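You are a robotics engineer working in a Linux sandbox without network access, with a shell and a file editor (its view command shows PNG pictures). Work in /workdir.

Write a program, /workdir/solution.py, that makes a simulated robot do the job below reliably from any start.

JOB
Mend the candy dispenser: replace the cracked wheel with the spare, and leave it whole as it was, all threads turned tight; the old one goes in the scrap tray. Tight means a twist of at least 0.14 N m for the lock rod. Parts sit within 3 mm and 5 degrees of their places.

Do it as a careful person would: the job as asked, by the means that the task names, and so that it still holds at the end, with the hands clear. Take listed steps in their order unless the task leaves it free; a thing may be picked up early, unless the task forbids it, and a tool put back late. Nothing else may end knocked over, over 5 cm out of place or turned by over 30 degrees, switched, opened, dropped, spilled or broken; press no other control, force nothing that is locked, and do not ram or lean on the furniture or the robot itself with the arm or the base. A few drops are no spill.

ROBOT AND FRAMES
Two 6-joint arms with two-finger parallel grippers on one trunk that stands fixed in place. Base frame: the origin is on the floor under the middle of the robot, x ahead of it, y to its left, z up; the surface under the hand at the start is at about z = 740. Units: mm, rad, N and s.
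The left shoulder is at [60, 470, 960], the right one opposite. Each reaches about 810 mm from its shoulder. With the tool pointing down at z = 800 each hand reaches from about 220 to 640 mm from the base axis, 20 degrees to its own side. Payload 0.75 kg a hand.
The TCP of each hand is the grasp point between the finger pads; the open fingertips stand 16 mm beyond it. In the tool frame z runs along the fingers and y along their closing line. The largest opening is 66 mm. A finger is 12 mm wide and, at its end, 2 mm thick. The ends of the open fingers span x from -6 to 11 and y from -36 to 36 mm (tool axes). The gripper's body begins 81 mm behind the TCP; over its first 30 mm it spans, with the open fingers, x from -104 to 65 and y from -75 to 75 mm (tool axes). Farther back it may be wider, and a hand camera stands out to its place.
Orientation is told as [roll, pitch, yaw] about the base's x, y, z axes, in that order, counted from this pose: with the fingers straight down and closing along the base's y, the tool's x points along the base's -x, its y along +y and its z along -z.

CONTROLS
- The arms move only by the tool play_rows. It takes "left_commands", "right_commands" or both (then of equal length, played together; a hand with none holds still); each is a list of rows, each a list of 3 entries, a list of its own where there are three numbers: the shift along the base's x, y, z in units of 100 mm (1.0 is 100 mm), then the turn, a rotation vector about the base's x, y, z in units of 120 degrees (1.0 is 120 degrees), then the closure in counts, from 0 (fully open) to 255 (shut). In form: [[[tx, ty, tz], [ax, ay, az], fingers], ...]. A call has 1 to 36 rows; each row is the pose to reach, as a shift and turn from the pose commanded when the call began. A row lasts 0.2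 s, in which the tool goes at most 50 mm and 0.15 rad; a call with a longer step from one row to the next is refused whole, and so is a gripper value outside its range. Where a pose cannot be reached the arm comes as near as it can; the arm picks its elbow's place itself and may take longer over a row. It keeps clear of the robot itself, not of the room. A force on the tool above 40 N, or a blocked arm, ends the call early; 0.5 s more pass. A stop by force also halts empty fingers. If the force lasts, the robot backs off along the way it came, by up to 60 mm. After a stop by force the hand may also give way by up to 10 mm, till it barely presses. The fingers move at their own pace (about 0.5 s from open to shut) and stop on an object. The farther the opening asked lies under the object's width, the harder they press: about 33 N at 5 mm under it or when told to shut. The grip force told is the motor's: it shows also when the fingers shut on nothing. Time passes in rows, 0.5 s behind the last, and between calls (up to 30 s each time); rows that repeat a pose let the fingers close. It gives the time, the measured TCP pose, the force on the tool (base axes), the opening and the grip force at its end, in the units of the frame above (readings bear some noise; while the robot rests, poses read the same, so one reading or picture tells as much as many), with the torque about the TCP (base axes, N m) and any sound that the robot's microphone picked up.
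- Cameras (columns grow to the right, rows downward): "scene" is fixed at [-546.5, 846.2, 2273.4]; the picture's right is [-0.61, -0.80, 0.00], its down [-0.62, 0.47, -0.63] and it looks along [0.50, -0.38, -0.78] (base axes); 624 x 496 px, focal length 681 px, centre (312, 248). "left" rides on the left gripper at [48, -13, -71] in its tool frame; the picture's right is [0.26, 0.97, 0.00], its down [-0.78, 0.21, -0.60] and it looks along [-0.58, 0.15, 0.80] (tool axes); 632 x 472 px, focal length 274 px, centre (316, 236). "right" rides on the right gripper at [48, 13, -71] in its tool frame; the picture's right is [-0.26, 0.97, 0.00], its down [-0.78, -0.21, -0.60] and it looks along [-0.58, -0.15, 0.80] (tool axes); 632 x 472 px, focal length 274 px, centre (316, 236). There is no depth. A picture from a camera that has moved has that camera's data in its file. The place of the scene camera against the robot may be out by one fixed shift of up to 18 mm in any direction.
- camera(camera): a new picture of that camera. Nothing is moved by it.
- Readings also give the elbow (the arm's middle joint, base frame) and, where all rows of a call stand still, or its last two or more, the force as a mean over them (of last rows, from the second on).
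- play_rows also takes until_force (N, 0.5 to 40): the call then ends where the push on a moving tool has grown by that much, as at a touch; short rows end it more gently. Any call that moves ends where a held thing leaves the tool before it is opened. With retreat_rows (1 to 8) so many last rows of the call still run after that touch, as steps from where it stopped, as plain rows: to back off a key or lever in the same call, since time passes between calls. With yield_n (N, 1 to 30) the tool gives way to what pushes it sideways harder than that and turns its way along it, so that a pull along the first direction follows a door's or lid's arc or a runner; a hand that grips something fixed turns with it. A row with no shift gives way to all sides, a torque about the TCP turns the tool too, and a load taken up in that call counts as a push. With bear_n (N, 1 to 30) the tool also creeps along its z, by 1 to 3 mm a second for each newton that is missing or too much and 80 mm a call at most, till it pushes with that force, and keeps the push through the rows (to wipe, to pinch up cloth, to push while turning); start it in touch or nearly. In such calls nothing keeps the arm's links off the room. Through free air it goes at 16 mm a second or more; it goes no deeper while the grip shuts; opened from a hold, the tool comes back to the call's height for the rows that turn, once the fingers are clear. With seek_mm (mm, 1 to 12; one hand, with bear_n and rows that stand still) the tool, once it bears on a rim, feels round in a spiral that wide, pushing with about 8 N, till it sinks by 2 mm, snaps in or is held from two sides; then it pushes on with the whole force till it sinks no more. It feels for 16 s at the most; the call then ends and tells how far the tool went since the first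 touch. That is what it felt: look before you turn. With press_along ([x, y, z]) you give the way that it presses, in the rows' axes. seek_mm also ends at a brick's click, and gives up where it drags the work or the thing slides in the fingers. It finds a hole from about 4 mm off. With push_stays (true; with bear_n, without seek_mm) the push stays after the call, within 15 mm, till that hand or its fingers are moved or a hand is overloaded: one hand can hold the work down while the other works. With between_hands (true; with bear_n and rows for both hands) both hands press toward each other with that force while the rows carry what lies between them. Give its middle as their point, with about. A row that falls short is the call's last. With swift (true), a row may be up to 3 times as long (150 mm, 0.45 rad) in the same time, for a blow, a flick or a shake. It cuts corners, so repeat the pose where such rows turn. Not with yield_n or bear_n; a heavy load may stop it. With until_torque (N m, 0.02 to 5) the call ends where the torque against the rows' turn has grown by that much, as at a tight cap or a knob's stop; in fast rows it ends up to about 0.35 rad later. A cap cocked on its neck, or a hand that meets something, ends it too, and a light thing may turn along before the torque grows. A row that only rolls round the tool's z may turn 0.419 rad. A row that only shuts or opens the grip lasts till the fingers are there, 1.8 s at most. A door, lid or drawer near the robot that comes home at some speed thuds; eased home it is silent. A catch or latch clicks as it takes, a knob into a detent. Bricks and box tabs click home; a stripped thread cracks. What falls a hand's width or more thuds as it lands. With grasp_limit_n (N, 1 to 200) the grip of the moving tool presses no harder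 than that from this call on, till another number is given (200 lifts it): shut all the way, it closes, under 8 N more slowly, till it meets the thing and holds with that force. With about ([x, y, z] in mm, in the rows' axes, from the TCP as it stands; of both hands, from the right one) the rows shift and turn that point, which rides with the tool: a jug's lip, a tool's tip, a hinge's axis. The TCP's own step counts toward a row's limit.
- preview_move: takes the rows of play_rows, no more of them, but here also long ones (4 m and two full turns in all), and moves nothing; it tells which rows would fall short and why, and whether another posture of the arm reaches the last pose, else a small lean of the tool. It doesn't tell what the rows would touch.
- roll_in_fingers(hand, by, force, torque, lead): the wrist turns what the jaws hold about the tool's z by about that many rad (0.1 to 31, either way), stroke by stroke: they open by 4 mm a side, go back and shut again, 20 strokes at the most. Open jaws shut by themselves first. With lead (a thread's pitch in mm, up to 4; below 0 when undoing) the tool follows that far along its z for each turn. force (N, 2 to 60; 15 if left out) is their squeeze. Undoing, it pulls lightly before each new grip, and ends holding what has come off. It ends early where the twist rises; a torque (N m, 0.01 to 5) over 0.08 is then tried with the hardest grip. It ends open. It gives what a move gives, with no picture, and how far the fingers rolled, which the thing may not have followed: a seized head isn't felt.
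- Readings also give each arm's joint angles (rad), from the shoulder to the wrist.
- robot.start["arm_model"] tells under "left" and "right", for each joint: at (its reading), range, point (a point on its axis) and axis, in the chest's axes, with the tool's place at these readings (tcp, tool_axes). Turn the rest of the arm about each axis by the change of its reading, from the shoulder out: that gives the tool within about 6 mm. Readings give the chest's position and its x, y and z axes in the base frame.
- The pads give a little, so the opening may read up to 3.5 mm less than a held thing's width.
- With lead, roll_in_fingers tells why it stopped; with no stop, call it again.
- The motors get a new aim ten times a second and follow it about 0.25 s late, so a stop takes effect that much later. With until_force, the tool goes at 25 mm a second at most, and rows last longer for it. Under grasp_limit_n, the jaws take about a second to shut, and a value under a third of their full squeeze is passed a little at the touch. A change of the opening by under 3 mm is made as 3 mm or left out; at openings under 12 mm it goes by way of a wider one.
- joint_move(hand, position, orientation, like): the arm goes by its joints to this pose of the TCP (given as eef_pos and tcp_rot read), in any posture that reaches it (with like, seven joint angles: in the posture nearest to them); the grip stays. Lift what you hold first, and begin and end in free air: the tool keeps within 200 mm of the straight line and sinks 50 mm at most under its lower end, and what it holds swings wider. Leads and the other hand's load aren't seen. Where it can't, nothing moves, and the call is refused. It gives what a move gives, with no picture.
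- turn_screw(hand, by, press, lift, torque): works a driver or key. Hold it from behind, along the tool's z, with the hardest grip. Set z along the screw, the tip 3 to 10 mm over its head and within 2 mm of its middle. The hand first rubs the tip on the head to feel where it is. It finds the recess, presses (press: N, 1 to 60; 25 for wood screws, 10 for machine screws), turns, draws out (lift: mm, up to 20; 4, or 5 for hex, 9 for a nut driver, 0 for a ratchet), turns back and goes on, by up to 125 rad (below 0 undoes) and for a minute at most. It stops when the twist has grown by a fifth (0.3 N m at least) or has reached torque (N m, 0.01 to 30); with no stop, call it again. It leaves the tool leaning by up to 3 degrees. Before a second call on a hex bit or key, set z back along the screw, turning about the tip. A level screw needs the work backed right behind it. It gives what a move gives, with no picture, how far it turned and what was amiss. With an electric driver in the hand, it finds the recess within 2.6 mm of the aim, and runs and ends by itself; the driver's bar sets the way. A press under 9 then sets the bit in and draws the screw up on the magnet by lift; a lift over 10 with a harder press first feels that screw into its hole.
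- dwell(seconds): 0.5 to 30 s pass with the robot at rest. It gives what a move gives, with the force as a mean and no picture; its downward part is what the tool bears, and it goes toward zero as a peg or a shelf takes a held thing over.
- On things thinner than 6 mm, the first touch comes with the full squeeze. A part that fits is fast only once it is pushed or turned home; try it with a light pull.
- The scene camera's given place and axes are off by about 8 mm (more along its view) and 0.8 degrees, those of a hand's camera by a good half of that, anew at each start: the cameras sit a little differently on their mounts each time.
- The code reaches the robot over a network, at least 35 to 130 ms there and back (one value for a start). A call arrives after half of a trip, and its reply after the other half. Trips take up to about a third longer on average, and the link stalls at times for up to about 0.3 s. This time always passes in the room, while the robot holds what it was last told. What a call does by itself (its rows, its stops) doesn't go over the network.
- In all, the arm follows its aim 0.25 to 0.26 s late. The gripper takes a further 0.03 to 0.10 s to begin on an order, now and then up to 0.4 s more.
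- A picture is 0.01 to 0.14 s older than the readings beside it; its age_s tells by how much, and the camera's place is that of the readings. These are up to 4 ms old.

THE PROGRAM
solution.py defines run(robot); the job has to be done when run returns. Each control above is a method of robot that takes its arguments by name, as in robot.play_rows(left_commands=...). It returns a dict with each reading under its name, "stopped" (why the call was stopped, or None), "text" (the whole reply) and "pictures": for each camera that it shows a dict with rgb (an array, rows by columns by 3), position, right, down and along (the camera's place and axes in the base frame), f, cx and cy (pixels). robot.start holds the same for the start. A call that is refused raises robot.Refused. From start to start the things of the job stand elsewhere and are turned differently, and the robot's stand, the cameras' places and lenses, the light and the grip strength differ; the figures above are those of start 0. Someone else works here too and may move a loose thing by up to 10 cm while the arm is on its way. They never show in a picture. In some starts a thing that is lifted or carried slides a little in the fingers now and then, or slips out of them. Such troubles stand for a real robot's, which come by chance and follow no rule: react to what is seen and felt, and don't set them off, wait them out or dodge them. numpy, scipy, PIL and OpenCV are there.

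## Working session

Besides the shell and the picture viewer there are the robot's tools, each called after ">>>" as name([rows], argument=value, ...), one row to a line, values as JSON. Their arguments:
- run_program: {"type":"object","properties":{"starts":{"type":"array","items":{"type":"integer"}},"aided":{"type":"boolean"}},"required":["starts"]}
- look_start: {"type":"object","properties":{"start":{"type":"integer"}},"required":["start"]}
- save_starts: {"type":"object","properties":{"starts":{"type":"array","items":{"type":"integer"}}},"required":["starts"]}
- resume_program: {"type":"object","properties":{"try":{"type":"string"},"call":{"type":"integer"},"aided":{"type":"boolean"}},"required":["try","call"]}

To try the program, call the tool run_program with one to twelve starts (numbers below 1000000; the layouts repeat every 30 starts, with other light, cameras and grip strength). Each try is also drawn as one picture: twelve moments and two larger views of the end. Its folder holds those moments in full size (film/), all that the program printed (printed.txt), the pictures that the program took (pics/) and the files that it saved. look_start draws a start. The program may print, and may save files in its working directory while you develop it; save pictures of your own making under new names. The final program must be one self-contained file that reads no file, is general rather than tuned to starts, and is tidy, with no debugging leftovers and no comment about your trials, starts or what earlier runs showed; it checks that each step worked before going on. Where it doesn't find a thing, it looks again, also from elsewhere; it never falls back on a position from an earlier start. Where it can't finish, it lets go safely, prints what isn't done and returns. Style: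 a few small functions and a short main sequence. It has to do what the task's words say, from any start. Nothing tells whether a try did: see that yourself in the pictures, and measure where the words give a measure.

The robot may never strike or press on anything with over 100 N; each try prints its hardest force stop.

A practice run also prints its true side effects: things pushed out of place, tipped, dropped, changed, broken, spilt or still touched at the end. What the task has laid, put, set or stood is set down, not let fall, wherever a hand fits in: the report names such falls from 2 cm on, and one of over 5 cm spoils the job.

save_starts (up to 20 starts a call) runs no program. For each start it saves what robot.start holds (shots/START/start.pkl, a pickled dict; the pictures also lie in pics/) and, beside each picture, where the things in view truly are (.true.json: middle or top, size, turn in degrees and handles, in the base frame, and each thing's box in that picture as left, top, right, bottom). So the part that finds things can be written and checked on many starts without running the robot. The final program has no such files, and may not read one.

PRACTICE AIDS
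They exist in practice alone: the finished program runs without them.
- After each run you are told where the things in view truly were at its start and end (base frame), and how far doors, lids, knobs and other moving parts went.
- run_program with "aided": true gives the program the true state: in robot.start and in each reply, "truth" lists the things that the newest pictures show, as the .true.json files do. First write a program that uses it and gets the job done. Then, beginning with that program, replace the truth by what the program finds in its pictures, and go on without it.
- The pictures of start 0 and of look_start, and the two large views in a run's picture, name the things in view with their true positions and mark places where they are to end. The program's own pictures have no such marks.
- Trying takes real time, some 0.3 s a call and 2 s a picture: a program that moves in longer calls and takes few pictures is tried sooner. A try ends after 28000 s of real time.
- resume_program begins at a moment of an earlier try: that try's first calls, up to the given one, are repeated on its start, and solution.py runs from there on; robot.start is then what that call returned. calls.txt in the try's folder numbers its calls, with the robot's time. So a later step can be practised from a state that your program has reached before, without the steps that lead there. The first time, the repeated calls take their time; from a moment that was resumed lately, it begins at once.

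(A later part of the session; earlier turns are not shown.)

View /workdir/m.png

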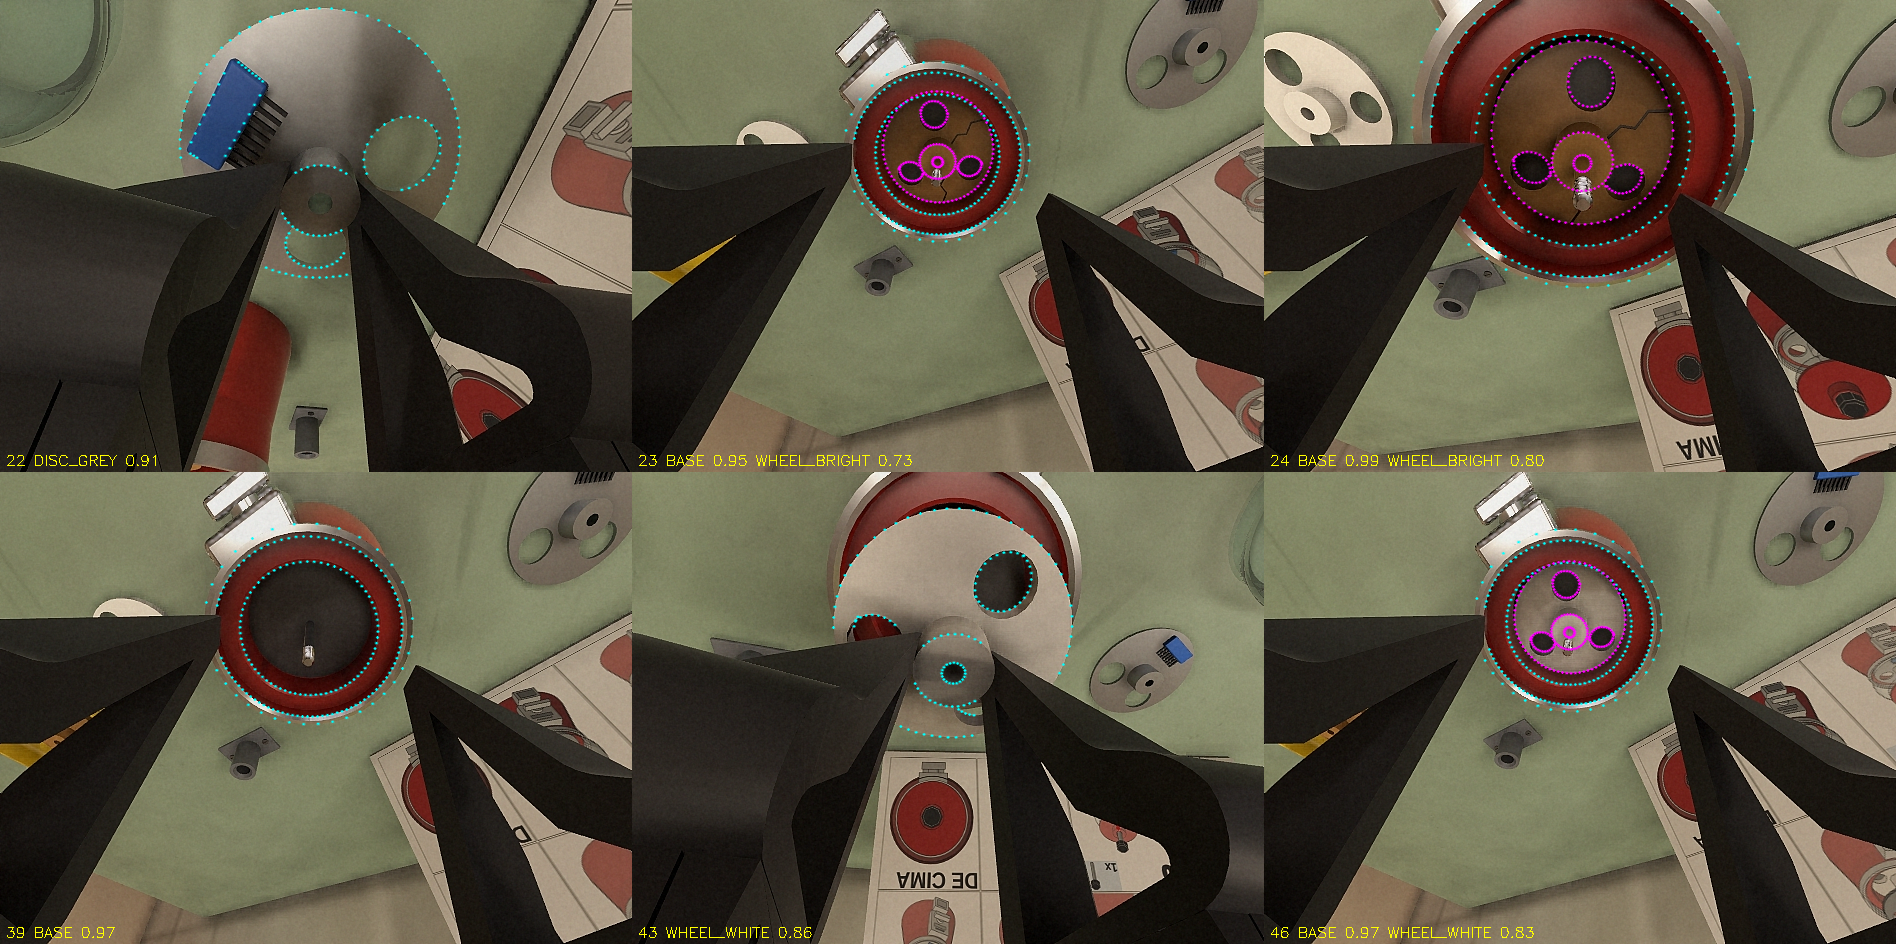

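```bash
cd /workdir; wc -l src/*; cat src/a_*.py src/b_*.py
```

```text
   79 src/a_head.py
  236 src/b_vision.py
   36 src/c_shapes.py
  234 src/d_arm.py
  115 src/e_parts.py
  228 src/f_bench.py
  441 src/g_steps.py
 1369 total
"""Mend the candy dispenser: swap its cracked wheel for the spare and close it up again.

The left hand undoes the lock rod and sets the lid (with the rod standing in it), the globe and
the brush disc aside. The cracked wheel goes to the scrap tray, the spare onto the post, the
other parts go back as they were, and the rod is turned tight. Parts are found by fitting their
edges to the pictures of the hand cameras. Lengths are in mm, angles in rad, poses are 4x4.
"""
from contextlib import suppress
from dataclasses import dataclass
from itertools import product
from math import pi, radians
from operator import itemgetter

import cv2
import numpy as np
from numpy.linalg import inv, norm
from scipy import ndimage
from scipy.optimize import least_squares
from scipy.spatial.transform import Rotation

TABLE = 740.0


class Trouble(Exception):
    """A step did not work out."""


# ---------------------------------------------------------------- geometry

def pose(position=(0, 0, 0), turn=(0, 0, 0)):
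    """A pose, or a stack of poses, from positions and rotation vectors."""
    position, turn = np.broadcast_arrays(position, turn)
    result = np.tile(np.eye(4), (turn.size // 3, 1, 1))
    result[:, :3, :3] = Rotation.from_rotvec(turn.reshape(-1, 3).astype(float)).as_matrix()
    result[:, :3, 3] = position.reshape(-1, 3)
    return result.reshape(turn.shape[:-1] + (4, 4))


def up(height):
    return pose(np.multiply.outer(height, (0, 0, 1)))


def spin(angle):
    return pose(turn=np.multiply.outer(angle, (0, 0, 1)))


def pitch(angle):
    return pose(turn=np.multiply.outer(angle, (0, 1, 0)))


def turn_of(frame):
    return Rotation.from_matrix(frame[:3, :3]).as_rotvec()


def yaw_of(frame):
    return np.arctan2(frame[1, 0], frame[0, 0])


def tilt_of(frame):
    return np.arccos(np.clip(frame[2, 2], -1, 1))


def level(frame):
    return pose(frame[:3, 3]) @ spin(yaw_of(frame))


def apart(first, second):
    """The level distance between two poses."""
    return norm(first[..., :2, 3] - second[..., :2, 3], axis=-1)


def moved(frame, points):
    """Rows of points, taken through a pose or a stack of poses."""
    return np.asarray(points) @ np.swapaxes(frame[..., :3, :3], -1, -2) + frame[..., None, :3, 3]


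DOWN = pitch(pi)


# ---------------------------------------------------------------- seeing

EDGE = np.dtype([("at", float, 3), ("along", float, 3), ("tint", float, 3),
                 ("side", float), ("rounding", float)])
NEAR, FAR = 1, -1
WELL_SEEN, FAIRLY_SEEN, DIMLY_SEEN = .68, .6, .53      # the share of its edges that a thing shows

# How the colour on the inner side of an edge tends to differ from that on its outer side.
PLAIN = np.zeros(3)
BRIGHT, WHITE, GREY, GLASS = np.array([[0, 1, 0], [0, 0, 1], [1, -2, 1], [-2, 0, 0]])
RED, BROWN, YELLOW, BLUE = np.array([[1, -1, 0], [1, -2.2, .6], [1, 0, -1], [-1, 0, 1]])


def ring(radius, height, tint, count, side=0, middle=(0, 0), rounding=0):
    """Points on a level circle; with a side, only its near or far half shows as an edge."""
    angle = np.arange(count) * 2 * pi / count
    edges = np.zeros(count, EDGE)
    edges["at"] = radius * np.c_[np.cos(angle), np.sin(angle), 0 * angle] + (*middle, height)
    edges["along"] = np.c_[-np.sin(angle), np.cos(angle), 0 * angle]
    edges["tint"], edges["side"], edges["rounding"] = tint, side, rounding
    return edges


def line(start, end, tint, count, side=0):
    span = np.subtract(end, start)
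    edges = np.zeros(count, EDGE)
    edges["at"] = start + np.outer(np.linspace(.12, .88, count), span)
    edges["along"], edges["tint"], edges["side"] = span / norm(span), tint, side
    return edges


def polygon(corners, height, tint, count, side=0):
    corners = [(*corner, height) for corner in corners]
    return np.concatenate([line(start, end, tint, count, side)
                           for start, end in zip(corners, corners[1:] + corners[:1])])


def around(radius, *degrees):
    return [(radius * np.cos(angle), radius * np.sin(angle)) for angle in np.radians(degrees)]


def outward(edges):
    return np.cross(edges["along"], (0, 0, 1))


def sample(image, pixels):
    rows = np.clip(pixels, -9, 9999).reshape(-1, pixels.shape[-2], 2).astype(np.float32)
    values = np.concatenate([cv2.remap(image, rows[first:first + 30000], None, cv2.INTER_LINEAR)
                             for first in range(0, len(rows), 30000)])
    return values.reshape(pixels.shape[:-1] + image.shape[2:])


class Picture:
    """A picture, with a mask of where it is clear of the fingers and of what they hold."""

    def __init__(self, data, arm=None):
        self.rgb = cv2.GaussianBlur(np.float32(data["rgb"]), (0, 0), .8)
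        self.focal, self.centre = data["f"], np.array([data["cx"], data["cy"]]) - .5
        axes = np.transpose([data["right"], data["down"], data["along"]])
        self.given = pose(data["position"], turn_of(axes))
        self.clear = np.zeros(self.rgb.shape[:2], np.float32)
        self.clear[4:-4, 4:-4] = 1
        self.arm, self.joints = arm, arm.joints if arm else None

    @property
    def camera(self):
        return self.arm.true_pose(self.joints) @ self.arm.mount if self.arm else self.given

    def project(self, points):
        return points[..., :2] / np.maximum(points[..., 2:], 1) * self.focal + self.centre

    def shows(self, pixels):
        return sample(self.clear, pixels) > .5

    def hide(self, points):
        hull = cv2.convexHull(self.project(points).clip(-5000, 5000).astype(np.int32))
        cv2.fillConvexPoly(self.clear, hull, 0)
        cv2.polylines(self.clear, [hull], True, 0, 7)

    def contrast(self, seen, edges, gap):
        """For each pose, from -1 to 1: whether colours differ across the edges as they should."""
        inner, outer = (self.project(moved(seen, edges["at"] + shift * outward(edges)))
                        for shift in (-gap, gap))
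        change = ((sample(self.rgb, inner) - sample(self.rgb, outer)) * edges["tint"]).sum(-1)
        shown = self.shows(inner) & self.shows(outer)
        return (np.tanh(change / 25) * shown).sum(-1) / np.maximum(shown.sum(-1), .6 * len(edges))

    def edges_near(self, pixels, normals, tint, reach):
        """How far along each normal the likeliest edge lies, and how much it counts."""
        steps = np.arange(-reach - .5, reach + .6, .5)
        probes = pixels[:, None] + steps[:, None] * normals[:, None]
        change = (sample(self.rgb, probes + .8 * normals[:, None])
                  - sample(self.rgb, probes - .8 * normals[:, None]))
        any_change = norm(change, axis=-1) * np.where(tint.any(1), .15, .6)[:, None]
        strength = np.maximum((change * tint[:, None]).sum(-1), any_change)
        before, here, after = strength[:, :-2], strength[:, 1:-1], strength[:, 2:]
        score = here * (here >= before) * (here > after) * np.exp(-.5 * (steps[1:-1] / reach) ** 2)
        best = np.arange(len(pixels)), score.argmax(1)
        fraction = (before - after)[best] / np.minimum((before - 2 * here + after)[best], -1e-6)
        return (steps[1:-1][best[1]] + .25 * np.clip(fraction, -1, 1),
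                np.minimum(here[best] / 15, 1) * (score[best] > 3))


@dataclass
class Shape:
    """A thing's edges about the middle of its foot; the outline is what it is searched by."""
    outline: np.ndarray
    details: tuple = ()
    solids: tuple = ()          # upright cylinders (radius, foot, top) that hide edges
    period: float = 0           # the turn after which it looks the same; 0 if it is round
    twins: tuple = (0,)         # the turns by which it is easily mistaken
    gap: float = 4              # how far in and out of the outline the search compares colours
    contrast: float = .55       # what it has to find there at the least
    share: float = WELL_SEEN    # and how many of its edges

    @property
    def edges(self):
        return np.concatenate([self.outline, *self.details])

    @property
    def middle(self):
        return self.outline["at"][:, 2].mean()

    def nudge(self, change):
        """A shift and a turn about the outline's middle, as a pose."""
        return pose(change[..., :3] + (0, 0, self.middle), change[..., 3:]) @ up(-self.middle)

    def in_sight(self, eye):
        """The edges that show from a point; on a rounded wall, where the view grazes it."""
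        edges = self.edges
        out, rounding = outward(edges), edges["rounding"][:, None]
        core = edges["at"] - rounding * out
        across, above = ((eye - core) * out).sum(1, keepdims=True), (eye - core)[:, 2:]
        graze = np.arctan2(above, across) - np.arccos(
            np.minimum(rounding / np.hypot(across, above), 1))
        edges["at"] = core + rounding * (np.cos(graze) * out + np.sin(graze) * (0, 0, 1))
        keep = (edges["side"] * across[:, 0] >= 0) & (np.abs(graze * rounding)[:, 0] < 20)
        at, ray = edges["at"], eye - edges["at"]
        for radius, foot, top in self.solids:
            enter, leave = np.sort([(foot - at[:, 2]) / ray[:, 2], (top - at[:, 2]) / ray[:, 2]], 0)
            nearest = -(at * ray)[:, :2].sum(1) / ((ray * ray)[:, :2].sum(1) + 1e-9)
            passes = at + np.clip(nearest, np.maximum(enter, 0), leave)[:, None] * ray
            keep &= (leave < .003) | (norm(passes[:, :2], axis=1) > radius + 1)
        return edges[keep]


def fit_from(picture, shape, guess, spread, change, reaches):
    """Draw a shape onto the picture's edges; gives the share of it that matches, and its pose."""
    start = inv(picture.camera) @ guess
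    for reach in reaches:
        seen = start @ shape.nudge(change)
        edges = shape.in_sight(inv(seen)[:3, 3])
        edges = edges[picture.shows(picture.project(moved(seen, edges["at"])))]
        if len(edges) < .2 * len(shape.edges):
            return 0.0, guess
        pixels = picture.project(moved(seen, edges["at"]))
        tangents = picture.project(moved(seen, edges["at"] + .05 * edges["along"])) - pixels
        normals = tangents[:, ::-1] * (1, -1) / (norm(tangents, axis=1)[:, None] + 1e-12)
        offsets, weights = picture.edges_near(pixels, normals, edges["tint"], reach)
        nudged = start @ shape.nudge(change + 1e-4 * np.eye(6))
        slopes = ((picture.project(moved(nudged, edges["at"])) - pixels) * normals).sum(-1) / 1e-4
        step = np.zeros(6)
        for _ in range(5):
            trusted = slopes * weights / ((reach / 2) ** 2 + 4 * (offsets - step @ slopes) ** 2)
            step = np.linalg.solve(trusted @ slopes.T + np.diag(spread ** -2),
                                   trusted @ offsets - change / spread ** 2)
        change += step
    share = np.mean((np.abs(offsets - step @ slopes) < 1) & (weights > 0))
    return share, guess @ shape.nudge(change)


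def fit(picture, shape, guess, shift, lift, tilt, reaches=(10, 7, 5, 3, 2, 2)):
    """The best of several fits that start round a guess, which may be off by about so much."""
    spread = np.array([shift, shift, lift, tilt, tilt, .2 if shape.period else 1e-4])
    best = 0.0, guess
    for change in np.r_[np.zeros((1, 6)), np.random.default_rng(0).normal(0, .6, (15, 6))] * spread:
        best = best_of([best, fit_from(picture, shape, guess, spread, change, reaches)])
        if best[0] > .88:
            break
    return best


def best_of(fits):
    return max(fits, key=itemgetter(0))


def best_fit(picture, shape, guesses, *leeway):
    return best_of(fit(picture, shape, guess, *leeway) for guess in guesses)


def candidates(picture, shape, near, span):
    """The likeliest poses of a shape within a span of a pose, at the same height."""
    steps = np.arange(-span, span + 1, 5)
    grid = pose(np.stack(np.meshgrid(steps, steps, 0), -1)[:, :, 0]) @ near
    seen, score = inv(picture.camera) @ grid, np.zeros(grid.shape[:2])
    in_view = picture.shows(picture.project(moved(seen, shape.outline["at"][::24]))).any(-1)
    if in_view.any():
        score[in_view] = picture.contrast(seen[in_view], shape.outline[::5], shape.gap)
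    score = ndimage.gaussian_filter(score, shape.gap / 6)
    peaks = (score == ndimage.maximum_filter(score, 7)) & (score > .15)
    return grid[peaks][np.argsort(-score[peaks])[:3]]


def likeliest(picture, shape, poses, gap):
    return poses[picture.contrast(inv(picture.camera) @ poses, shape.edges, gap).argmax()]


def best_turn(picture, shape, guess):
    turned = guess @ spin(np.linspace(-.5, .5, 61) * shape.period)
    return likeliest(picture, shape, turned, shape.gap / 2)


def bare_table(picture, points):
    """Where a picture has, with a margin, the hue that most of these points on the table show."""
    rgb = cv2.blur(picture.rgb, (5, 5)) + 1
    hue = np.log(rgb[..., ::2] / rgb[..., 1:2])
    pixels = picture.project(moved(inv(picture.camera), points))
    usual = np.median(sample(hue, pixels)[picture.shows(pixels)], 0)
    bare = (rgb[..., 1] > 60) & (norm((hue - usual) / (.06, .08), axis=-1) < 1)
    other = ndimage.binary_opening(picture.clear > bare, iterations=2)
    return picture.clear * (ndimage.distance_transform_edt(~other) > 6)


def finger_edges(width):
    corners = np.array([[[15.6, 16.9, -18.3], [8.2, 2.1, 17.3]], [[7.1, 0, 17.1], [-2.1, 0, 17.1]],
                        [[-.2, -.4, 20.6], [-22.6, 5.7, -42.6]]]) + (0, width / 2, 0)
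    return np.concatenate([line(*(ends * (1, side, 1))[::side], -BRIGHT, count)
                           for side in (1, -1) for ends, count in zip(corners, (25, 10, 25))])


def finger_hulls(width):
    hull = np.array([[-2, 0, 17.5], [8.5, 0, 17.5], [8.5, 2.5, 17.5], [19, 25, -36], [20, 5, -36],
                     [24.5, 28, -44], [27, 29, -55], [24, 7, -66], [-28, 25, -66], [-28, 7.5, -60]])
    return [(hull + (0, width / 2, 0)) * (1, side, 1) for side in (1, -1)]
```

```bash
cd /workdir; cat src/c_*.py src/d_*.py
```

```text
# ---------------------------------------------------------------- the parts' shapes

def wheel_shape(tint):
    pockets = [ring(9.1, height, -tint, 30, side, middle)
               for middle in around(25.5, 0, 120, 240) for height, side in ((7, NEAR), (0, FAR))]
    return Shape(np.r_[ring(39, 0, tint, 72, NEAR), ring(39, 7, tint, 72, FAR)],
                 (ring(12, 22, PLAIN, 40), ring(3.45, 22, -BRIGHT, 20), *pockets),
                 ((12, 7, 22),), period=2 * pi / 3, twins=(0, pi / 3), contrast=.3)


def disc_shape(tint):
    block = [(-14.6, -39.7), (14.6, -39.7), (14.6, -29.9), (-14.6, -29.9)]
    holes = [ring(12.2, 3, -tint, 30, middle=middle) for middle in around(28, 34.4, 145.6)]
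    return Shape(ring(46, 3, tint, 96),
                 (ring(12, 18, PLAIN, 40), polygon(block, 7.6, BLUE, 8, FAR),
                  polygon(block, 3, BLUE, 8, NEAR), *holes),
                 ((12, 3, 18),), 2 * pi, contrast=.4)


OCTAGON = around(16.7, *range(0, 360, 45))
OBLONG = [(-70, -60), (70, -60), (70, 60), (-70, 60)]

KNOB = Shape(np.r_[polygon(OCTAGON, 0, -RED, 6, NEAR), polygon(OCTAGON, 15, -RED, 6, FAR)],
             period=pi / 4)
LID = Shape(np.r_[ring(55, 6, RED, 96, NEAR), ring(55, 8.2, RED, 96, FAR)],
            (ring(19, 28, PLAIN, 40, NEAR), ring(19, 14, PLAIN, 40, NEAR)))
GLASS_RIM = np.r_[ring(63.2, 41.4, GLASS, 96, NEAR, rounding=52), ring(51.7, 84, GLASS, 96, FAR)]
GLASS_INSIDE = ring(60.2, 41.4, GLASS, 96, NEAR, rounding=52), ring(47.8, 84, -GLASS, 96, NEAR)
GLOBE = Shape(np.r_[GLASS_RIM, ring(48.3, 0, -GLASS, 96)],
              (*GLASS_INSIDE, ring(51.3, 0, -GLASS, 48, FAR)), contrast=.15, share=FAIRLY_SEEN)
SEATED_GLOBE = Shape(GLASS_RIM, GLASS_INSIDE)
BASE = Shape(ring(52.7, 101.3, RED, 96), (ring(57.7, 103.4, PLAIN, 36), ring(41, 92, -RED, 72)))
TRAY = Shape(np.r_[polygon(OBLONG, 0, YELLOW, 16, NEAR), polygon(OBLONG, 26, YELLOW, 16, FAR)],
             period=pi, twins=(0, pi / 2), gap=22, contrast=.75)


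# ---------------------------------------------------------------- moving

OPEN = 66.0
FULL_RANGE = (-3, -1.6, 0, -3, -1.8, -3.03), (3, 1.41, 2.9, 3, 2.18, 3.03)
HANDY_RANGE = (-3, -1.6, .3, -1.6, .25, -2.85), (3, 1.36, 2.6, 1.6, 2.15, 2.85)
LIKELY_ERROR = np.r_[np.radians([.01, .8, 1, 3, 3, 4]), 5]
STIFFNESS = 108e3, 220e3        # N mm for each rad, of the shoulder and the elbow
HAND = np.array([np.multiply(corner, (*signs, 1)) for signs in product((-1, 1), repeat=2)
                 for corner in ((15, 50, 0), (35, 70, -55), (35, 70, -160))])


class Arm:
    """One arm, steered by its joints so that their friction and reading errors can be made up for.

    The joints are swing, shoulder, elbow, forearm roll, wrist bend and twist about the tool's z.
    """

    def __init__(self, robot, name):
        self.robot, self.name = robot, name
        model = robot.start["arm_model"][name]
        knots = np.array([model["point"][joint] for joint in (1, 3, 5)] + [model["tcp"]])
        self.shoulder = knots[0] + robot.start["chest position"]
        self.upper, self.fore, self.hand = norm(np.diff(knots, axis=0), axis=1)
        self.error = np.zeros(7)            # of the six joint readings, and of the height
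        self.lessons = []                   # the latest sightings, from which these are reckoned
        self.trim = np.zeros((2, 6))        # what experience adds to the friction model
        self.read(robot.start)
        self.aim, self.closure, self.held = self.joints, 0, None
        self.adrift = True                  # whether the aim is only a guess, as after a stop
        self.match, self.mount = 0, None    # how surely the camera's pose on the hand is known
        self.find_mount(Picture(robot.start["pictures"][name]))

    def find_mount(self, picture):
        """Find where the camera really sits on the hand, from how it shows the open fingers."""
        fingers, spread = Shape(finger_edges(self.width)), np.repeat([4, .005], 3)
        match, tool = best_of(fit_from(picture, fingers, self.forward(self.joints), spread,
                                       np.r_[shift, np.zeros(3)], (25, 16, 10, 6, 3, 2, 2))
                              for shift in product(range(-15, 16, 6), repeat=3))
        if match >= self.match:
            self.match, self.mount = match, inv(tool) @ picture.given

    def forward(self, joints):
        swing, shoulder, elbow, roll, bend, twist = np.moveaxis(joints, -1, 0)
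        return (pose(self.shoulder) @ spin(swing) @ pitch(shoulder) @ up(self.upper) @ pitch(elbow)
                @ up(self.fore) @ spin(roll) @ pitch(bend) @ spin(twist) @ up(self.hand))

    def wrist(self, tool):
        """Where the wrist is, from the shoulder."""
        return tool[..., :3, 3] - self.hand * tool[..., :3, 2] - self.shoulder

    def inverse(self, tool):
        x, y, z = np.moveaxis(self.wrist(tool), -1, 0)
        swing = np.arctan2(y, x)
        elbow = np.arccos(np.clip((x * x + y * y + z * z - self.upper ** 2 - self.fore ** 2)
                                  / (2 * self.upper * self.fore), -1, 1))
        shoulder = np.arctan2(np.hypot(x, y), z) - np.arctan2(
            self.fore * np.sin(elbow), self.upper + self.fore * np.cos(elbow))
        wrist = pitch(-shoulder - elbow) @ spin(-swing) @ tool
        return np.stack([swing, shoulder, elbow, np.arctan2(wrist[..., 1, 2], wrist[..., 0, 2]),
                         np.arccos(np.clip(wrist[..., 2, 2], -1, 1)),
                         np.arctan2(wrist[..., 2, 1], -wrist[..., 2, 0])], -1)

    def true_pose(self, joints, error=None):
        error = self.error if error is None else error
        return up(error[6]) @ self.forward(joints + error[:6])

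    def joints_for(self, tool):
        return self.inverse(up(-self.error[6]) @ tool) - self.error[:6]

    def reaches(self, tool):
        joints = self.joints_for(tool)
        return (joints == joints.clip(*HANDY_RANGE)).all(-1)

    def clears_trunk(self, tool):
        """Whether the robot lets the hand come this near to the front of its own plate."""
        as_read = self.forward(self.joints_for(tool))
        return np.hypot(moved(as_read, HAND)[..., 0].min(-1) - 53, as_read[..., 2, 3] - 760) > 120

    def drawn_in(self, tool):
        """A pose, shifted level toward the shoulder as far as the arm falls short of it."""
        wrist = self.wrist(tool) - (0, 0, self.error[6])
        reach = np.sqrt((self.upper + self.fore - 6) ** 2 - wrist[..., 2:] ** 2)
        excess = np.maximum(1 - reach / norm(wrist[..., :2], axis=-1, keepdims=True), 0)
        return pose(-excess * wrist * (1, 1, 0)) @ tool

    def distance(self, where):
        return apart(where, pose(self.shoulder))

    def facing(self, position):
        """A level pose at a position, with its x away from the shoulder."""
        x, y, _ = position - self.shoulder
        return pose(position) @ spin(np.arctan2(y, x))

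    @property
    def tool(self):
        return self.true_pose(self.joints)

    @property
    def emptied(self):
        return self.held and self.width < max(self.held.width - 4, .8)

    def read(self, reply):
        turn = Rotation.from_euler("xyz", reply[self.name + "_tcp_rot"]).as_rotvec()
        self.joints = self.inverse(pose(reply[self.name + "_eef_pos"], turn) @ DOWN)
        self.width = reply[self.name + "_width"]
        self.torque = reply[self.name + "_wrist_torque"][2]

    def learn(self, name, from_tool, height):
        """Refine the reading errors: things stand level, at their heights, and mostly stay put."""
        self.lessons = self.lessons[-11:] + [(name, self.joints, from_tool, height)]
        by_name = sorted(self.lessons, key=itemgetter(0))
        names, joints, from_tools, heights = map(np.array, zip(*by_name))
        things = self.true_pose(joints) @ from_tools
        same = (names[1:] == names[:-1]) & (apart(things[1:], things[:-1]) < 45)
        noise = .5 + (norm(from_tools[:, :3, 3:], axis=1) / 220) ** 2

        def misfit(error):
            things = self.true_pose(joints, error) @ from_tools
            stance = np.c_[things[:, 2, :2] * 150, things[:, 2, 3] - heights] / noise
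            drift = np.diff(things[:, :2, 3], axis=0) / (1 + noise[1:] + noise[:-1])
            return np.r_[error / LIKELY_ERROR, stance.ravel(), drift[same].ravel()]

        self.error = least_squares(misfit, self.error + 1e-3, loss="soft_l1",
                                   x_scale=LIKELY_ERROR, ftol=1e-4).x

    def slack(self, joints):
        """The aims between which friction holds each joint still at these angles."""
        far = norm(self.forward(joints)[:2, 3] - self.shoulder[:2]) - 400
        return joints + self.trim + 1e-3 * np.array([[-2.3, -38 - .09 * far, -13.5, -2.5, -4, -4.5],
                                                     [2.3, -2 - .025 * far, 2, 2.5, 4, 4.5]])

    def send(self, aims, **options):
        """Play rows of joint aims; tell why they were stopped, if they were."""
        for first in range(0, len(aims), 36):
            start, targets = self.forward(self.aim), self.forward(np.array(aims[first:first + 36]))
            turns = np.array([turn_of(target @ inv(start)) for target in targets])
            turns *= norm(turns, axis=1).max() > .009
            rows = [[((target - start)[:3, 3] / 100).tolist(), (turn / radians(120)).tolist(),
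                     self.closure] for target, turn in zip(targets, turns)]
            reply = self.robot.play_rows(**{self.name + "_commands": rows}, **options)
            self.read(reply)
            self.aim = self.inverse(pose(targets[-1, :3, 3], turn_of(pose(turn=turns[-1]) @ start)))
            if reply["stopped"] or "out of reach" in reply["text"]:
                self.aim, self.adrift = self.slack(self.joints).mean(0), True
                return reply["stopped"] or f"the {self.name} hand does not get there"
        return None

    def follow(self, path, touching=False):
        """Go along tool poses, leading each joint by its friction in the way it has to move."""
        aims, passed, way = [self.aim], self.joints, np.zeros(6)
        for joints in self.joints_for(self.drawn_in(np.array(path))).clip(*FULL_RANGE):
            moving = np.abs(joints - passed) > np.array([.5, 1.5, 1, 1, 1.5, 1]) * 1e-3
            way = np.where(moving, np.sign(joints - passed), way)
            aim = np.clip(aims[-1] + way * moving * pi, *self.slack(joints))
            if np.abs(aim - aims[-1] - joints + passed).max() > .012:
                aims += self.rows_between(aims[-1], aim - joints + passed)
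            aims += self.rows_between(aims[-1], aim)
            passed = np.where(moving, joints, passed)
        free = (np.abs(joints - self.joints) > .005) & (not touching and not self.adrift)
        stopped = self.send(aims[1:] + [aim, aim])
        if stopped or self.emptied:
            raise Trouble(stopped or f"the {self.held.name} has slipped out")
        miss = free * np.clip(joints - self.joints, -.006, .006)
        self.trim = np.clip(self.trim + np.array([way < 0, way > 0]) * miss / 2, -.012, .012)

    def rows_between(self, first, last):
        start, end = self.forward(first), self.forward(last)
        count = int(max(norm((end - start)[:3, 3]) / 46, norm(turn_of(end @ inv(start))) / .14)) + 1
        return list(np.linspace(first, last, count + 1)[1:])

    def move(self, goal, stride=15, touching=False):
        self.follow(straight(self.tool, goal, stride), touching)

    def swing(self, start, goal):
        """The way to a far pose that turns the joints evenly and changes height evenly."""
        first, last = self.joints_for(self.drawn_in(np.array([start, goal])))
        change = np.abs(last - first)
        parts = easing(max(np.hypot(change[0] * 500, change[2] * 220) / 35, change[5] / .13))
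        path = self.true_pose(first + np.outer(parts, last - first))
        path[:, 2, 3] = start[2, 3] + parts * (goal - start)[2, 3]
        return path

    def jump(self, goal):
        """Let the robot find its own way to a pose in free air; its aim is then known exactly."""
        aim = self.slack(self.joints_for(self.drawn_in(goal))).mean(0)
        target = self.forward(aim)
        angles = Rotation.from_rotvec(turn_of(target @ DOWN)).as_euler("xyz")
        with suppress(self.robot.Refused):
            self.read(self.robot.joint_move(hand=self.name, position=target[:3, 3].tolist(),
                                            orientation=angles.tolist(),
                                            like=np.insert(aim, 2, 0).tolist()))
            self.aim, self.adrift = aim, False

    def relax(self, bearing=0, rows=0):
        """Aim so that the arm pushes no way at all, or only straight down with so many N."""
        spans = np.sin(np.cumsum(self.joints[1:3])) * (self.upper, self.fore)
        aim = self.slack(self.joints).mean(0)
        aim[1:3] += bearing * np.array([spans.sum(), spans[1]]) / STIFFNESS
        self.send(self.rows_between(self.aim, aim) + [aim] * rows)

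    def jaws(self, width):
        """Open to a width, or grip with 0."""
        self.closure = round(255 * (1 - width / OPEN))
        self.relax(rows=3)

    def twist(self, angle, stride=.4, sink=0, **options):
        """Turn about the tool's z (clockwise from above is positive), and sink along it."""
        parts = np.r_[np.linspace(0, 1, int(abs(angle) / stride) + 2)[1:], 1]
        path = self.forward(self.aim) @ up(parts * sink) @ spin(parts * angle)
        return self.send(self.inverse(path), **options)

    def picture(self):
        picture = Picture(self.robot.camera(camera=self.name)["pictures"][self.name], self)
        if self.match < .9 and not self.closure:
            self.find_mount(picture)
        for hull in finger_hulls(self.width):
            picture.hide(moved(inv(self.mount), hull))
        return picture


def easing(rows):
    """The parts of a way done after each row, slowing down at the end."""
    count = max(int(np.ceil(rows)), 1)
    return np.r_[1:count, count - .4, count - .12, count] / count


def straight(start, goal, stride):
    """The straight way between two poses, so many mm to a row."""
    shift, turn = (goal - start)[:3, 3], turn_of(goal @ inv(start))
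    turn *= norm(turn) > .012
    return [pose(start[:3, 3] + part * shift, turn_of(pose(turn=part * turn) @ start))
            for part in easing(max(norm(shift) / stride, norm(turn) / .09))]
```

```bash
cd /workdir; cat src/e_*.py src/f_*.py
```

```text
# ---------------------------------------------------------------- the things on the table

PADS = pose((3, 0, 11))         # the middle of the fingertips' pads in the tool frame
SLIPS = PADS @ np.array([pose((0, 0, slide), (.04 * x, .04 * y, 0)) for slide, x, y in
                         product(range(0, 15, 3), range(-7, 8), range(-19, 20))]) @ inv(PADS)


@dataclass(eq=False)
class Part:
    name: str
    shapes: tuple               # how it looks on the table and, if otherwise, in the dispenser
    radius: float
    top: float                  # its height when it stands on the table
    seat: float = 0             # the height of its foot in the dispenser
    narrows: tuple = ()         # how far above its seat it may catch on its way there
    hold: tuple = (0, 0, 0)     # where the pads take it
    width: float = 0            # the opening that the fingers read there
    hang: float = 0             # how far the rod hangs under it when it is lifted
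    floor: float = 0            # how high its foot stands now
    fallen: bool = False        # whether it has slipped out, and so may lean on something
    sighting: tuple = None      # the arm that saw it last, its joints, and the pose from its tool
    first_seen: tuple = None    # the same from before it was taken out

    @property
    def shape(self):
        return self.shapes[-self.seated]

    @property
    def pose(self):
        return pose_of(self.sighting)

    @property
    def upright(self):
        """Its pose if it stands level at the height where it belongs."""
        return self.over(self.pose @ up(self.shape.middle))

    def over(self, where):
        yaw = yaw_of(self.pose) if self.sighting else 0
        return pose((*where[:2, 3], TABLE + self.floor)) @ spin(yaw)

    @property
    def seated(self):
        return bool(self.floor == self.seat > 0)

    @property
    def hover(self):
        """From its grip, back to where the fingers are clear above it."""
        return up(self.hold[2] - self.top - 25)

    def grips(self, leans):
        turns = spin(np.radians(np.arange(0, 360, 22.5)))[:, None]     # a hub has sixteen flats
        pads = turns @ pose(self.hold) @ pitch(-np.array(leans)) @ DOWN
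        return pads.reshape(-1, 4, 4) @ inv(PADS)

    def note(self, arm, where):
        self.sighting = arm, arm.joints, inv(arm.tool) @ where

    def take_as_level(self, arm):
        """Reckon that it hangs straight from a hand's fingers, however it may have slid in them."""
        pivot = up(self.hold[2])
        self.note(arm, level(arm.tool @ self.sighting[2] @ pivot) @ inv(pivot))


def pose_of(sighting):
    arm, joints, from_tool = sighting
    return arm.true_pose(joints) @ from_tool


def fit_fallen(picture, part, places):
    """Fit a part that leans at one of some places, or lies a little beside it."""
    shape, sides = part.shape, ring(1, 0, PLAIN, 6)["at"]
    guesses = [best_turn(picture, shape, place @ way)
               for place in places for way in (*pose(10 * sides), *pose(turn=.3 * sides))]
    _, rough = best_fit(picture, shape, guesses + [part.pose], 6, 6, .12)
    return best_fit(picture, shape, [rough, best_turn(picture, shape, rough)], 3, 4, .05)


def look_for(picture, part, near, span):
    """Search a picture for a thing and tell how well it shows; a full view also teaches the arm."""
    shape, arm = part.shape, picture.arm
    for guess in candidates(picture, shape, near, span) if span else [near]:
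        turns = list(best_turn(picture, shape, guess) @ spin(shape.twins))
        leeway = (shape.gap, 1.5, .005) if arm.held else (shape.gap, 4, .03)
        share, found = best_fit(picture, shape, turns + [guess] * bool(shape.period), *leeway)
        needed = DIMLY_SEEN if apart(found, near) < 10 else shape.share
        if part.fallen and share < .8:
            ray = (picture.camera - guess)[:3, 3]
            leaning = fit_fallen(picture, part, [pose(ray / ray[2] * .3 * part.radius) @ guess])
            share, found = leaning if leaning[0] > max(share + .1, .75) else (share, found)
        seen = inv(picture.camera) @ found
        contrast = picture.contrast(seen, shape.outline, shape.gap)
        if share > needed and contrast > shape.contrast:
            part.note(arm, found)
            shown = picture.shows(picture.project(moved(seen, shape.outline["at"]))).mean()
            if shown > .8 and not arm.held and not part.fallen:
                middle = part.sighting[2] @ up(shape.middle)
                arm.learn(part.name, middle, TABLE + part.floor + shape.middle)
            return share * contrast * shown
    return 0


def look_at_held(arm):
    """Measure how a part sits in the fingers; gives the picture with that part masked."""
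    picture, part = arm.picture(), arm.held
    expected, slipped = arm.tool @ part.sighting[2], arm.tool @ SLIPS @ part.sighting[2]
    share, found = fit(picture, part.shape, expected, 3, 3, .05)
    if share < WELL_SEEN:
        likely = likeliest(picture, part.shape, slipped, 1.5)
        share, found = best_of([(share, found), fit(picture, part.shape, likely, 3, 3, .05)])
    part.note(arm, found if share > FAIRLY_SEEN else expected)
    if part.shapes[0] is not GLOBE:
        picture.hide(moved(inv(picture.camera) @ part.pose, part.shape.outline["at"]))
    return picture


# ---------------------------------------------------------------- the bench

CELL, HIGH = 10, 1070
CELLS = np.stack(np.meshgrid(np.arange(0, 900, CELL), np.arange(-900, 900, CELL), TABLE,
                             indexing="ij"), -1)[:, :, 0]
LOOKOUTS = [(420, 440), (420, 200), (330, 0), (230, 160), (320, 320), (230, 470)]
UNDERSIDE = np.array([(x, y, -81) for x in (-104, -50, 10, 65) for y in (-75, -25, 25, 75)]
                     + [(x, y, z) for x, z in ((65, -56), (85, -76), (3, 17))
                        for y in (-30, 0, 30)])


def on_cells(values, points):
    """What a map of the table holds under each of some points."""
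    cells = np.moveaxis((points - CELLS[0, 0])[..., :2] / CELL, -1, 0)
    return ndimage.map_coordinates(values, cells, order=0, mode="nearest")


def lookouts(arm, inward=0):
    """The poses from which a hand overlooks its half of the table; it rests at the last."""
    side = np.sign(arm.shoulder[1])
    return [pose((x + inward / 4, (y - inward) * side, HIGH)) @ DOWN for x, y in LOOKOUTS]


def underside(arm):
    """Points in the tool frame on the lower side of a hand and of what it holds."""
    part = arm.held
    if not part:
        return UNDERSIDE
    foot = np.r_[ring(part.radius, 0, PLAIN, 12)["at"], [(0, 0, -part.hang)]]
    return np.r_[UNDERSIDE, moved(part.sighting[2], foot)]


class Bench:
    """The two arms, the things between them and the room that these leave."""

    def __init__(self, robot):
        self.arms = [Arm(robot, "left"), Arm(robot, "right")]
        wheel = dict(radius=39, top=22, seat=70, narrows=(54, 23), hold=(0, 0, 15), width=21.3)
        self.lid = Part("lid", [LID], radius=55, top=100, seat=172, narrows=(6,),
                        hold=(0, 0, 23), width=36.7, hang=54, floor=172)
        self.globe = Part("globe", [GLOBE, SEATED_GLOBE], radius=63, top=84, seat=94, narrows=(10,),
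                          hold=(0, 50.3, 78.5), width=3.2, floor=94)
        self.disc = Part("brush disc", [disc_shape(GREY), disc_shape(BRIGHT)], radius=46, top=18,
                         seat=94, narrows=(30,), hold=(0, 0, 11), width=21.3, floor=94)
        self.cracked = Part("cracked wheel", [wheel_shape(BROWN), wheel_shape(BRIGHT)],
                            **wheel, floor=70)
        self.spare = Part("spare wheel", [wheel_shape(WHITE)], **wheel)
        self.base = Part("dispenser", [BASE], radius=75, top=124)
        self.tray = Part("scrap tray", [TRAY], radius=90, top=26)
        self.parts = [self.lid, self.globe, self.disc, self.cracked, self.spare,
                      self.base, self.tray]
        self.others = np.zeros(CELLS.shape[:2])     # how high other things may stand on each cell
        self.busy = None                            # the arm that is away from its rest
        self.worker = None                          # the arm that works on the dispenser
        self.surveys = 0
        self.mishaps = 0                            # in this step; each makes later choices freer
        for arm in self.arms:
            arm.jump(lookouts(arm)[-1])

    def nearest_arm(self, part, away_from):
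        """The arm that is handiest for a thing; in doubt, the one farther from another thing."""
        return min(self.arms,
                   key=lambda arm: arm.distance(part.pose) - .3 * arm.distance(away_from.pose))

    @property
    def marker(self):
        """The plainest part that the dispenser shows from above."""
        return next((part for part in (self.lid, self.disc) if part.seated), self.base)

    def footing(self, part):
        """What tells where a thing stands: the thing itself, or the dispenser that it is in."""
        return self.base if part.seated else part

    def standing(self):
        """Each thing that is known to stand somewhere, with each cell's distance from its side."""
        for part in self.parts:
            where = self.footing(part)
            if where.sighting and all(part is not arm.held for arm in self.arms):
                yield part, norm((CELLS - where.pose[:3, 3])[..., :2], axis=-1) - part.radius

    def survey(self, sought):
        """Look the table over from above; gives the things found, each as it showed best."""
        pictures, found = [], {}
        for arm in self.arms[::-1]:
            for lookout in lookouts(arm, self.surveys % 3 * 40):
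                pictures.append(self.view(arm, lookout))
                for part in sought:
                    quality = self.look(pictures[-1], part, lookout, 400)
                    if quality > found.get(part, [0])[0]:
                        found[part] = quality, part.sighting, self.footing(part).sighting
        for part, (_, *sightings) in found.items():
            part.sighting, self.footing(part).sighting = sightings
        self.surveys += 1
        self.map_others(pictures)
        return set(found)

    def map_others(self, pictures):
        """Map what else is on the table: nothing stands in a line of sight to the bare top."""
        self.others = np.full(CELLS.shape[:2], 275.0)
        for picture in pictures:
            table = bare_table(picture, CELLS[22:60, 55:150])
            for height in range(0, 275, 25):
                pixels = picture.project(moved(inv(picture.camera) @ up(height), CELLS))
                self.others[(sample(table, pixels) > .5) & (self.others > height)] = height
        self.others = ndimage.median_filter(self.others, 3)
        for _, distance in self.standing():
            self.others[distance < 28] = 0
        self.others[CELLS[..., 0] < 160] = 100      # the robot's own plate

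    def heights(self, without=None):
        heights = self.others
        for part, distance in self.standing():
            if part is not without:
                perched = part.fallen and apart(part.pose, self.base.pose) < self.base.radius
                foot = part.seat + 15 if perched else part.floor
                top = foot + part.top - part.hang * part.seated
                heights = np.maximum(heights, top * (distance < 0))
        return heights

    def overlap(self, tools, points, without=None):
        """How deep, in all, points that ride on the tool dip into what stands on the table."""
        at = moved(tools, points)
        top = on_cells(ndimage.maximum_filter(self.heights(without), 3), at)
        return (np.clip(TABLE + top + 12 - at[..., 2], 0, 30) * (top > 0)).sum(-1)

    def effort(self, arm, tools, part):
        """How awkward it is for an arm to hold a part at each of these tool poses."""
        effort = np.full(tools.shape[:-2], np.inf)
        within = arm.reaches(tools) & arm.clears_trunk(tools)
        _, _, elbow, roll, _, twist = arm.joints_for(tools[within]).T
        lean = 1 + tools[within][:, 2, 2]
        effort[within] = (twist ** 2 + 4 * roll ** 2 + 25 * np.abs(elbow - elbow.clip(.8, 2.1))
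                          + 20 * lean + self.overlap(tools[within], UNDERSIDE, part) / 2)
        whim = np.random.default_rng(self.mishaps).random(effort.shape)
        return effort + whim * min(self.mishaps ** 2 / 2, 8)

    def rest(self):
        if self.busy:
            self.travel(self.busy, lookouts(self.busy)[-1])
        self.busy = None

    def travel(self, arm, goal):
        """Take a hand to a pose in free air: up, across as low as is safe, and down."""
        if self.busy is not arm:
            self.rest()
        self.busy, start, points = arm, arm.tool, underside(arm)
        if norm((goal - start)[:3] * (100, 100, 100, 1)) < 8:
            return
        for height in np.r_[max(start[2, 3], goal[2, 3]):HIGH:10, HIGH]:
            first, last = (up(height - end[2, 3]) @ end for end in (start, goal))
            across = arm.swing(first, last)
            if arm.clears_trunk(across).all() and not self.overlap(across, points).any():
                break
        arm.follow(straight(start, first, 20) * bool(height > start[2, 3] + 1) + list(across)
                   + straight(last, goal, 20) * bool(height > goal[2, 3] + 1))
        if arm.adrift:
            arm.jump(goal)

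    def view(self, arm, tool):
        """A picture from a pose of the empty hand, with its fingers out of the way."""
        self.travel(arm, tool)
        if arm.closure:
            arm.jaws(OPEN)
            arm.jump(tool)
        return arm.picture()

    def look(self, picture, part, near=None, span=130):
        """Find a thing, by way of the dispenser if it is in that; tells how well it shows."""
        if self.footing(part) is not self.base:
            return look_for(picture, part, part.upright if near is None else part.over(near), span)
        marker, near = self.marker, self.base.upright if near is None else near
        quality = look_for(picture, marker, marker.over(near), span)
        if quality:
            self.base.note(picture.arm, marker.upright @ up(-marker.floor))
        if not quality or part in (marker, self.base):
            return quality
        seat = part.over(self.base.upright)
        guesses = [best_turn(picture, part.shape, seat)] + [seat] * bool(part.sighting)
        share, found = best_fit(picture, part.shape, guesses, .7, 1, .005, (5, 3, 2, 2))
        if share < WELL_SEEN:
            askew = best_fit(picture, part.shape, guesses, 3, 4, .05)
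            if part.fallen:
                askew = best_of([askew, fit_fallen(picture, part, up(part.narrows) @ seat)])
            share, found = askew if askew[0] > max(share + .1, FAIRLY_SEEN) else (share, found)
        part.note(picture.arm, found)
        return quality * (share > DIMLY_SEEN or not span)

    def view_of(self, arm, part):
        """The pose from which a hand's camera has a good view of a thing."""
        x, y, _ = self.footing(part).pose[:3, 3]
        over = arm.facing((x, y, TABLE + min(part.floor + part.top / 2 + 120, 290)))
        views = up(np.arange(0, 101, 10)) @ over @ pose((-25, 0, 0)) @ DOWN
        return views[self.overlap(views, UNDERSIDE).argmin()]

    def locate(self, arm, part):
        """Bring an empty hand over a thing and find it, if need be by looking everywhere."""
        for _ in range(3):
            if self.look(self.view(arm, self.view_of(arm, part)), part):
                if apart(arm.tool, arm.drawn_in(self.view_of(arm, part))) < 30:
                    return
            elif not (self.look(self.view(arm, arm.tool @ pose((0, 20, -25))), part)
                      or self.survey([part])):
                break
        raise Trouble(f"the {part.name} is not to be seen")

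    def glance(self, arm, part):
        """Look past a held part, from high up on one side, at whether a thing has been moved."""
        sighting, over = part.sighting, arm.facing((*part.pose[:2, 3], TABLE + 300))
        aside = .72 * (370 - part.shape.middle)
        views = arm.drawn_in(over @ pose([(-25, aside, 0), (-25, -aside, 0)]) @ DOWN)
        costs = apart(views, arm.tool) + 100 * self.overlap(views, underside(arm))
        for view in views[costs.argsort()]:
            self.travel(arm, view)
            if self.look(look_at_held(arm), part) or self.overlap(views, underside(arm)).any():
                break
        if apart(part.pose, over) > 20:
            raise Trouble(f"the {part.name} is no longer where it was")
        part.sighting = sighting

    def free_spots(self, part):
        """Places on the table with room for a part; they cost if cramped, far or behind things."""
        room = ndimage.distance_transform_edt(self.heights(part) == 0) * CELL - part.radius
        spots = CELLS[::2, ::2][room[::2, ::2] > 20]
        on_way = on_cells(room, np.linspace(part.upright[:3, 3], spots, 30))
        way = apart(pose(spots), part.pose) * (1 + 4 * (on_way < 0).mean(0))
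        return pose(spots), np.maximum(70 - on_way[-1], 0) / 10 + way / 100
```

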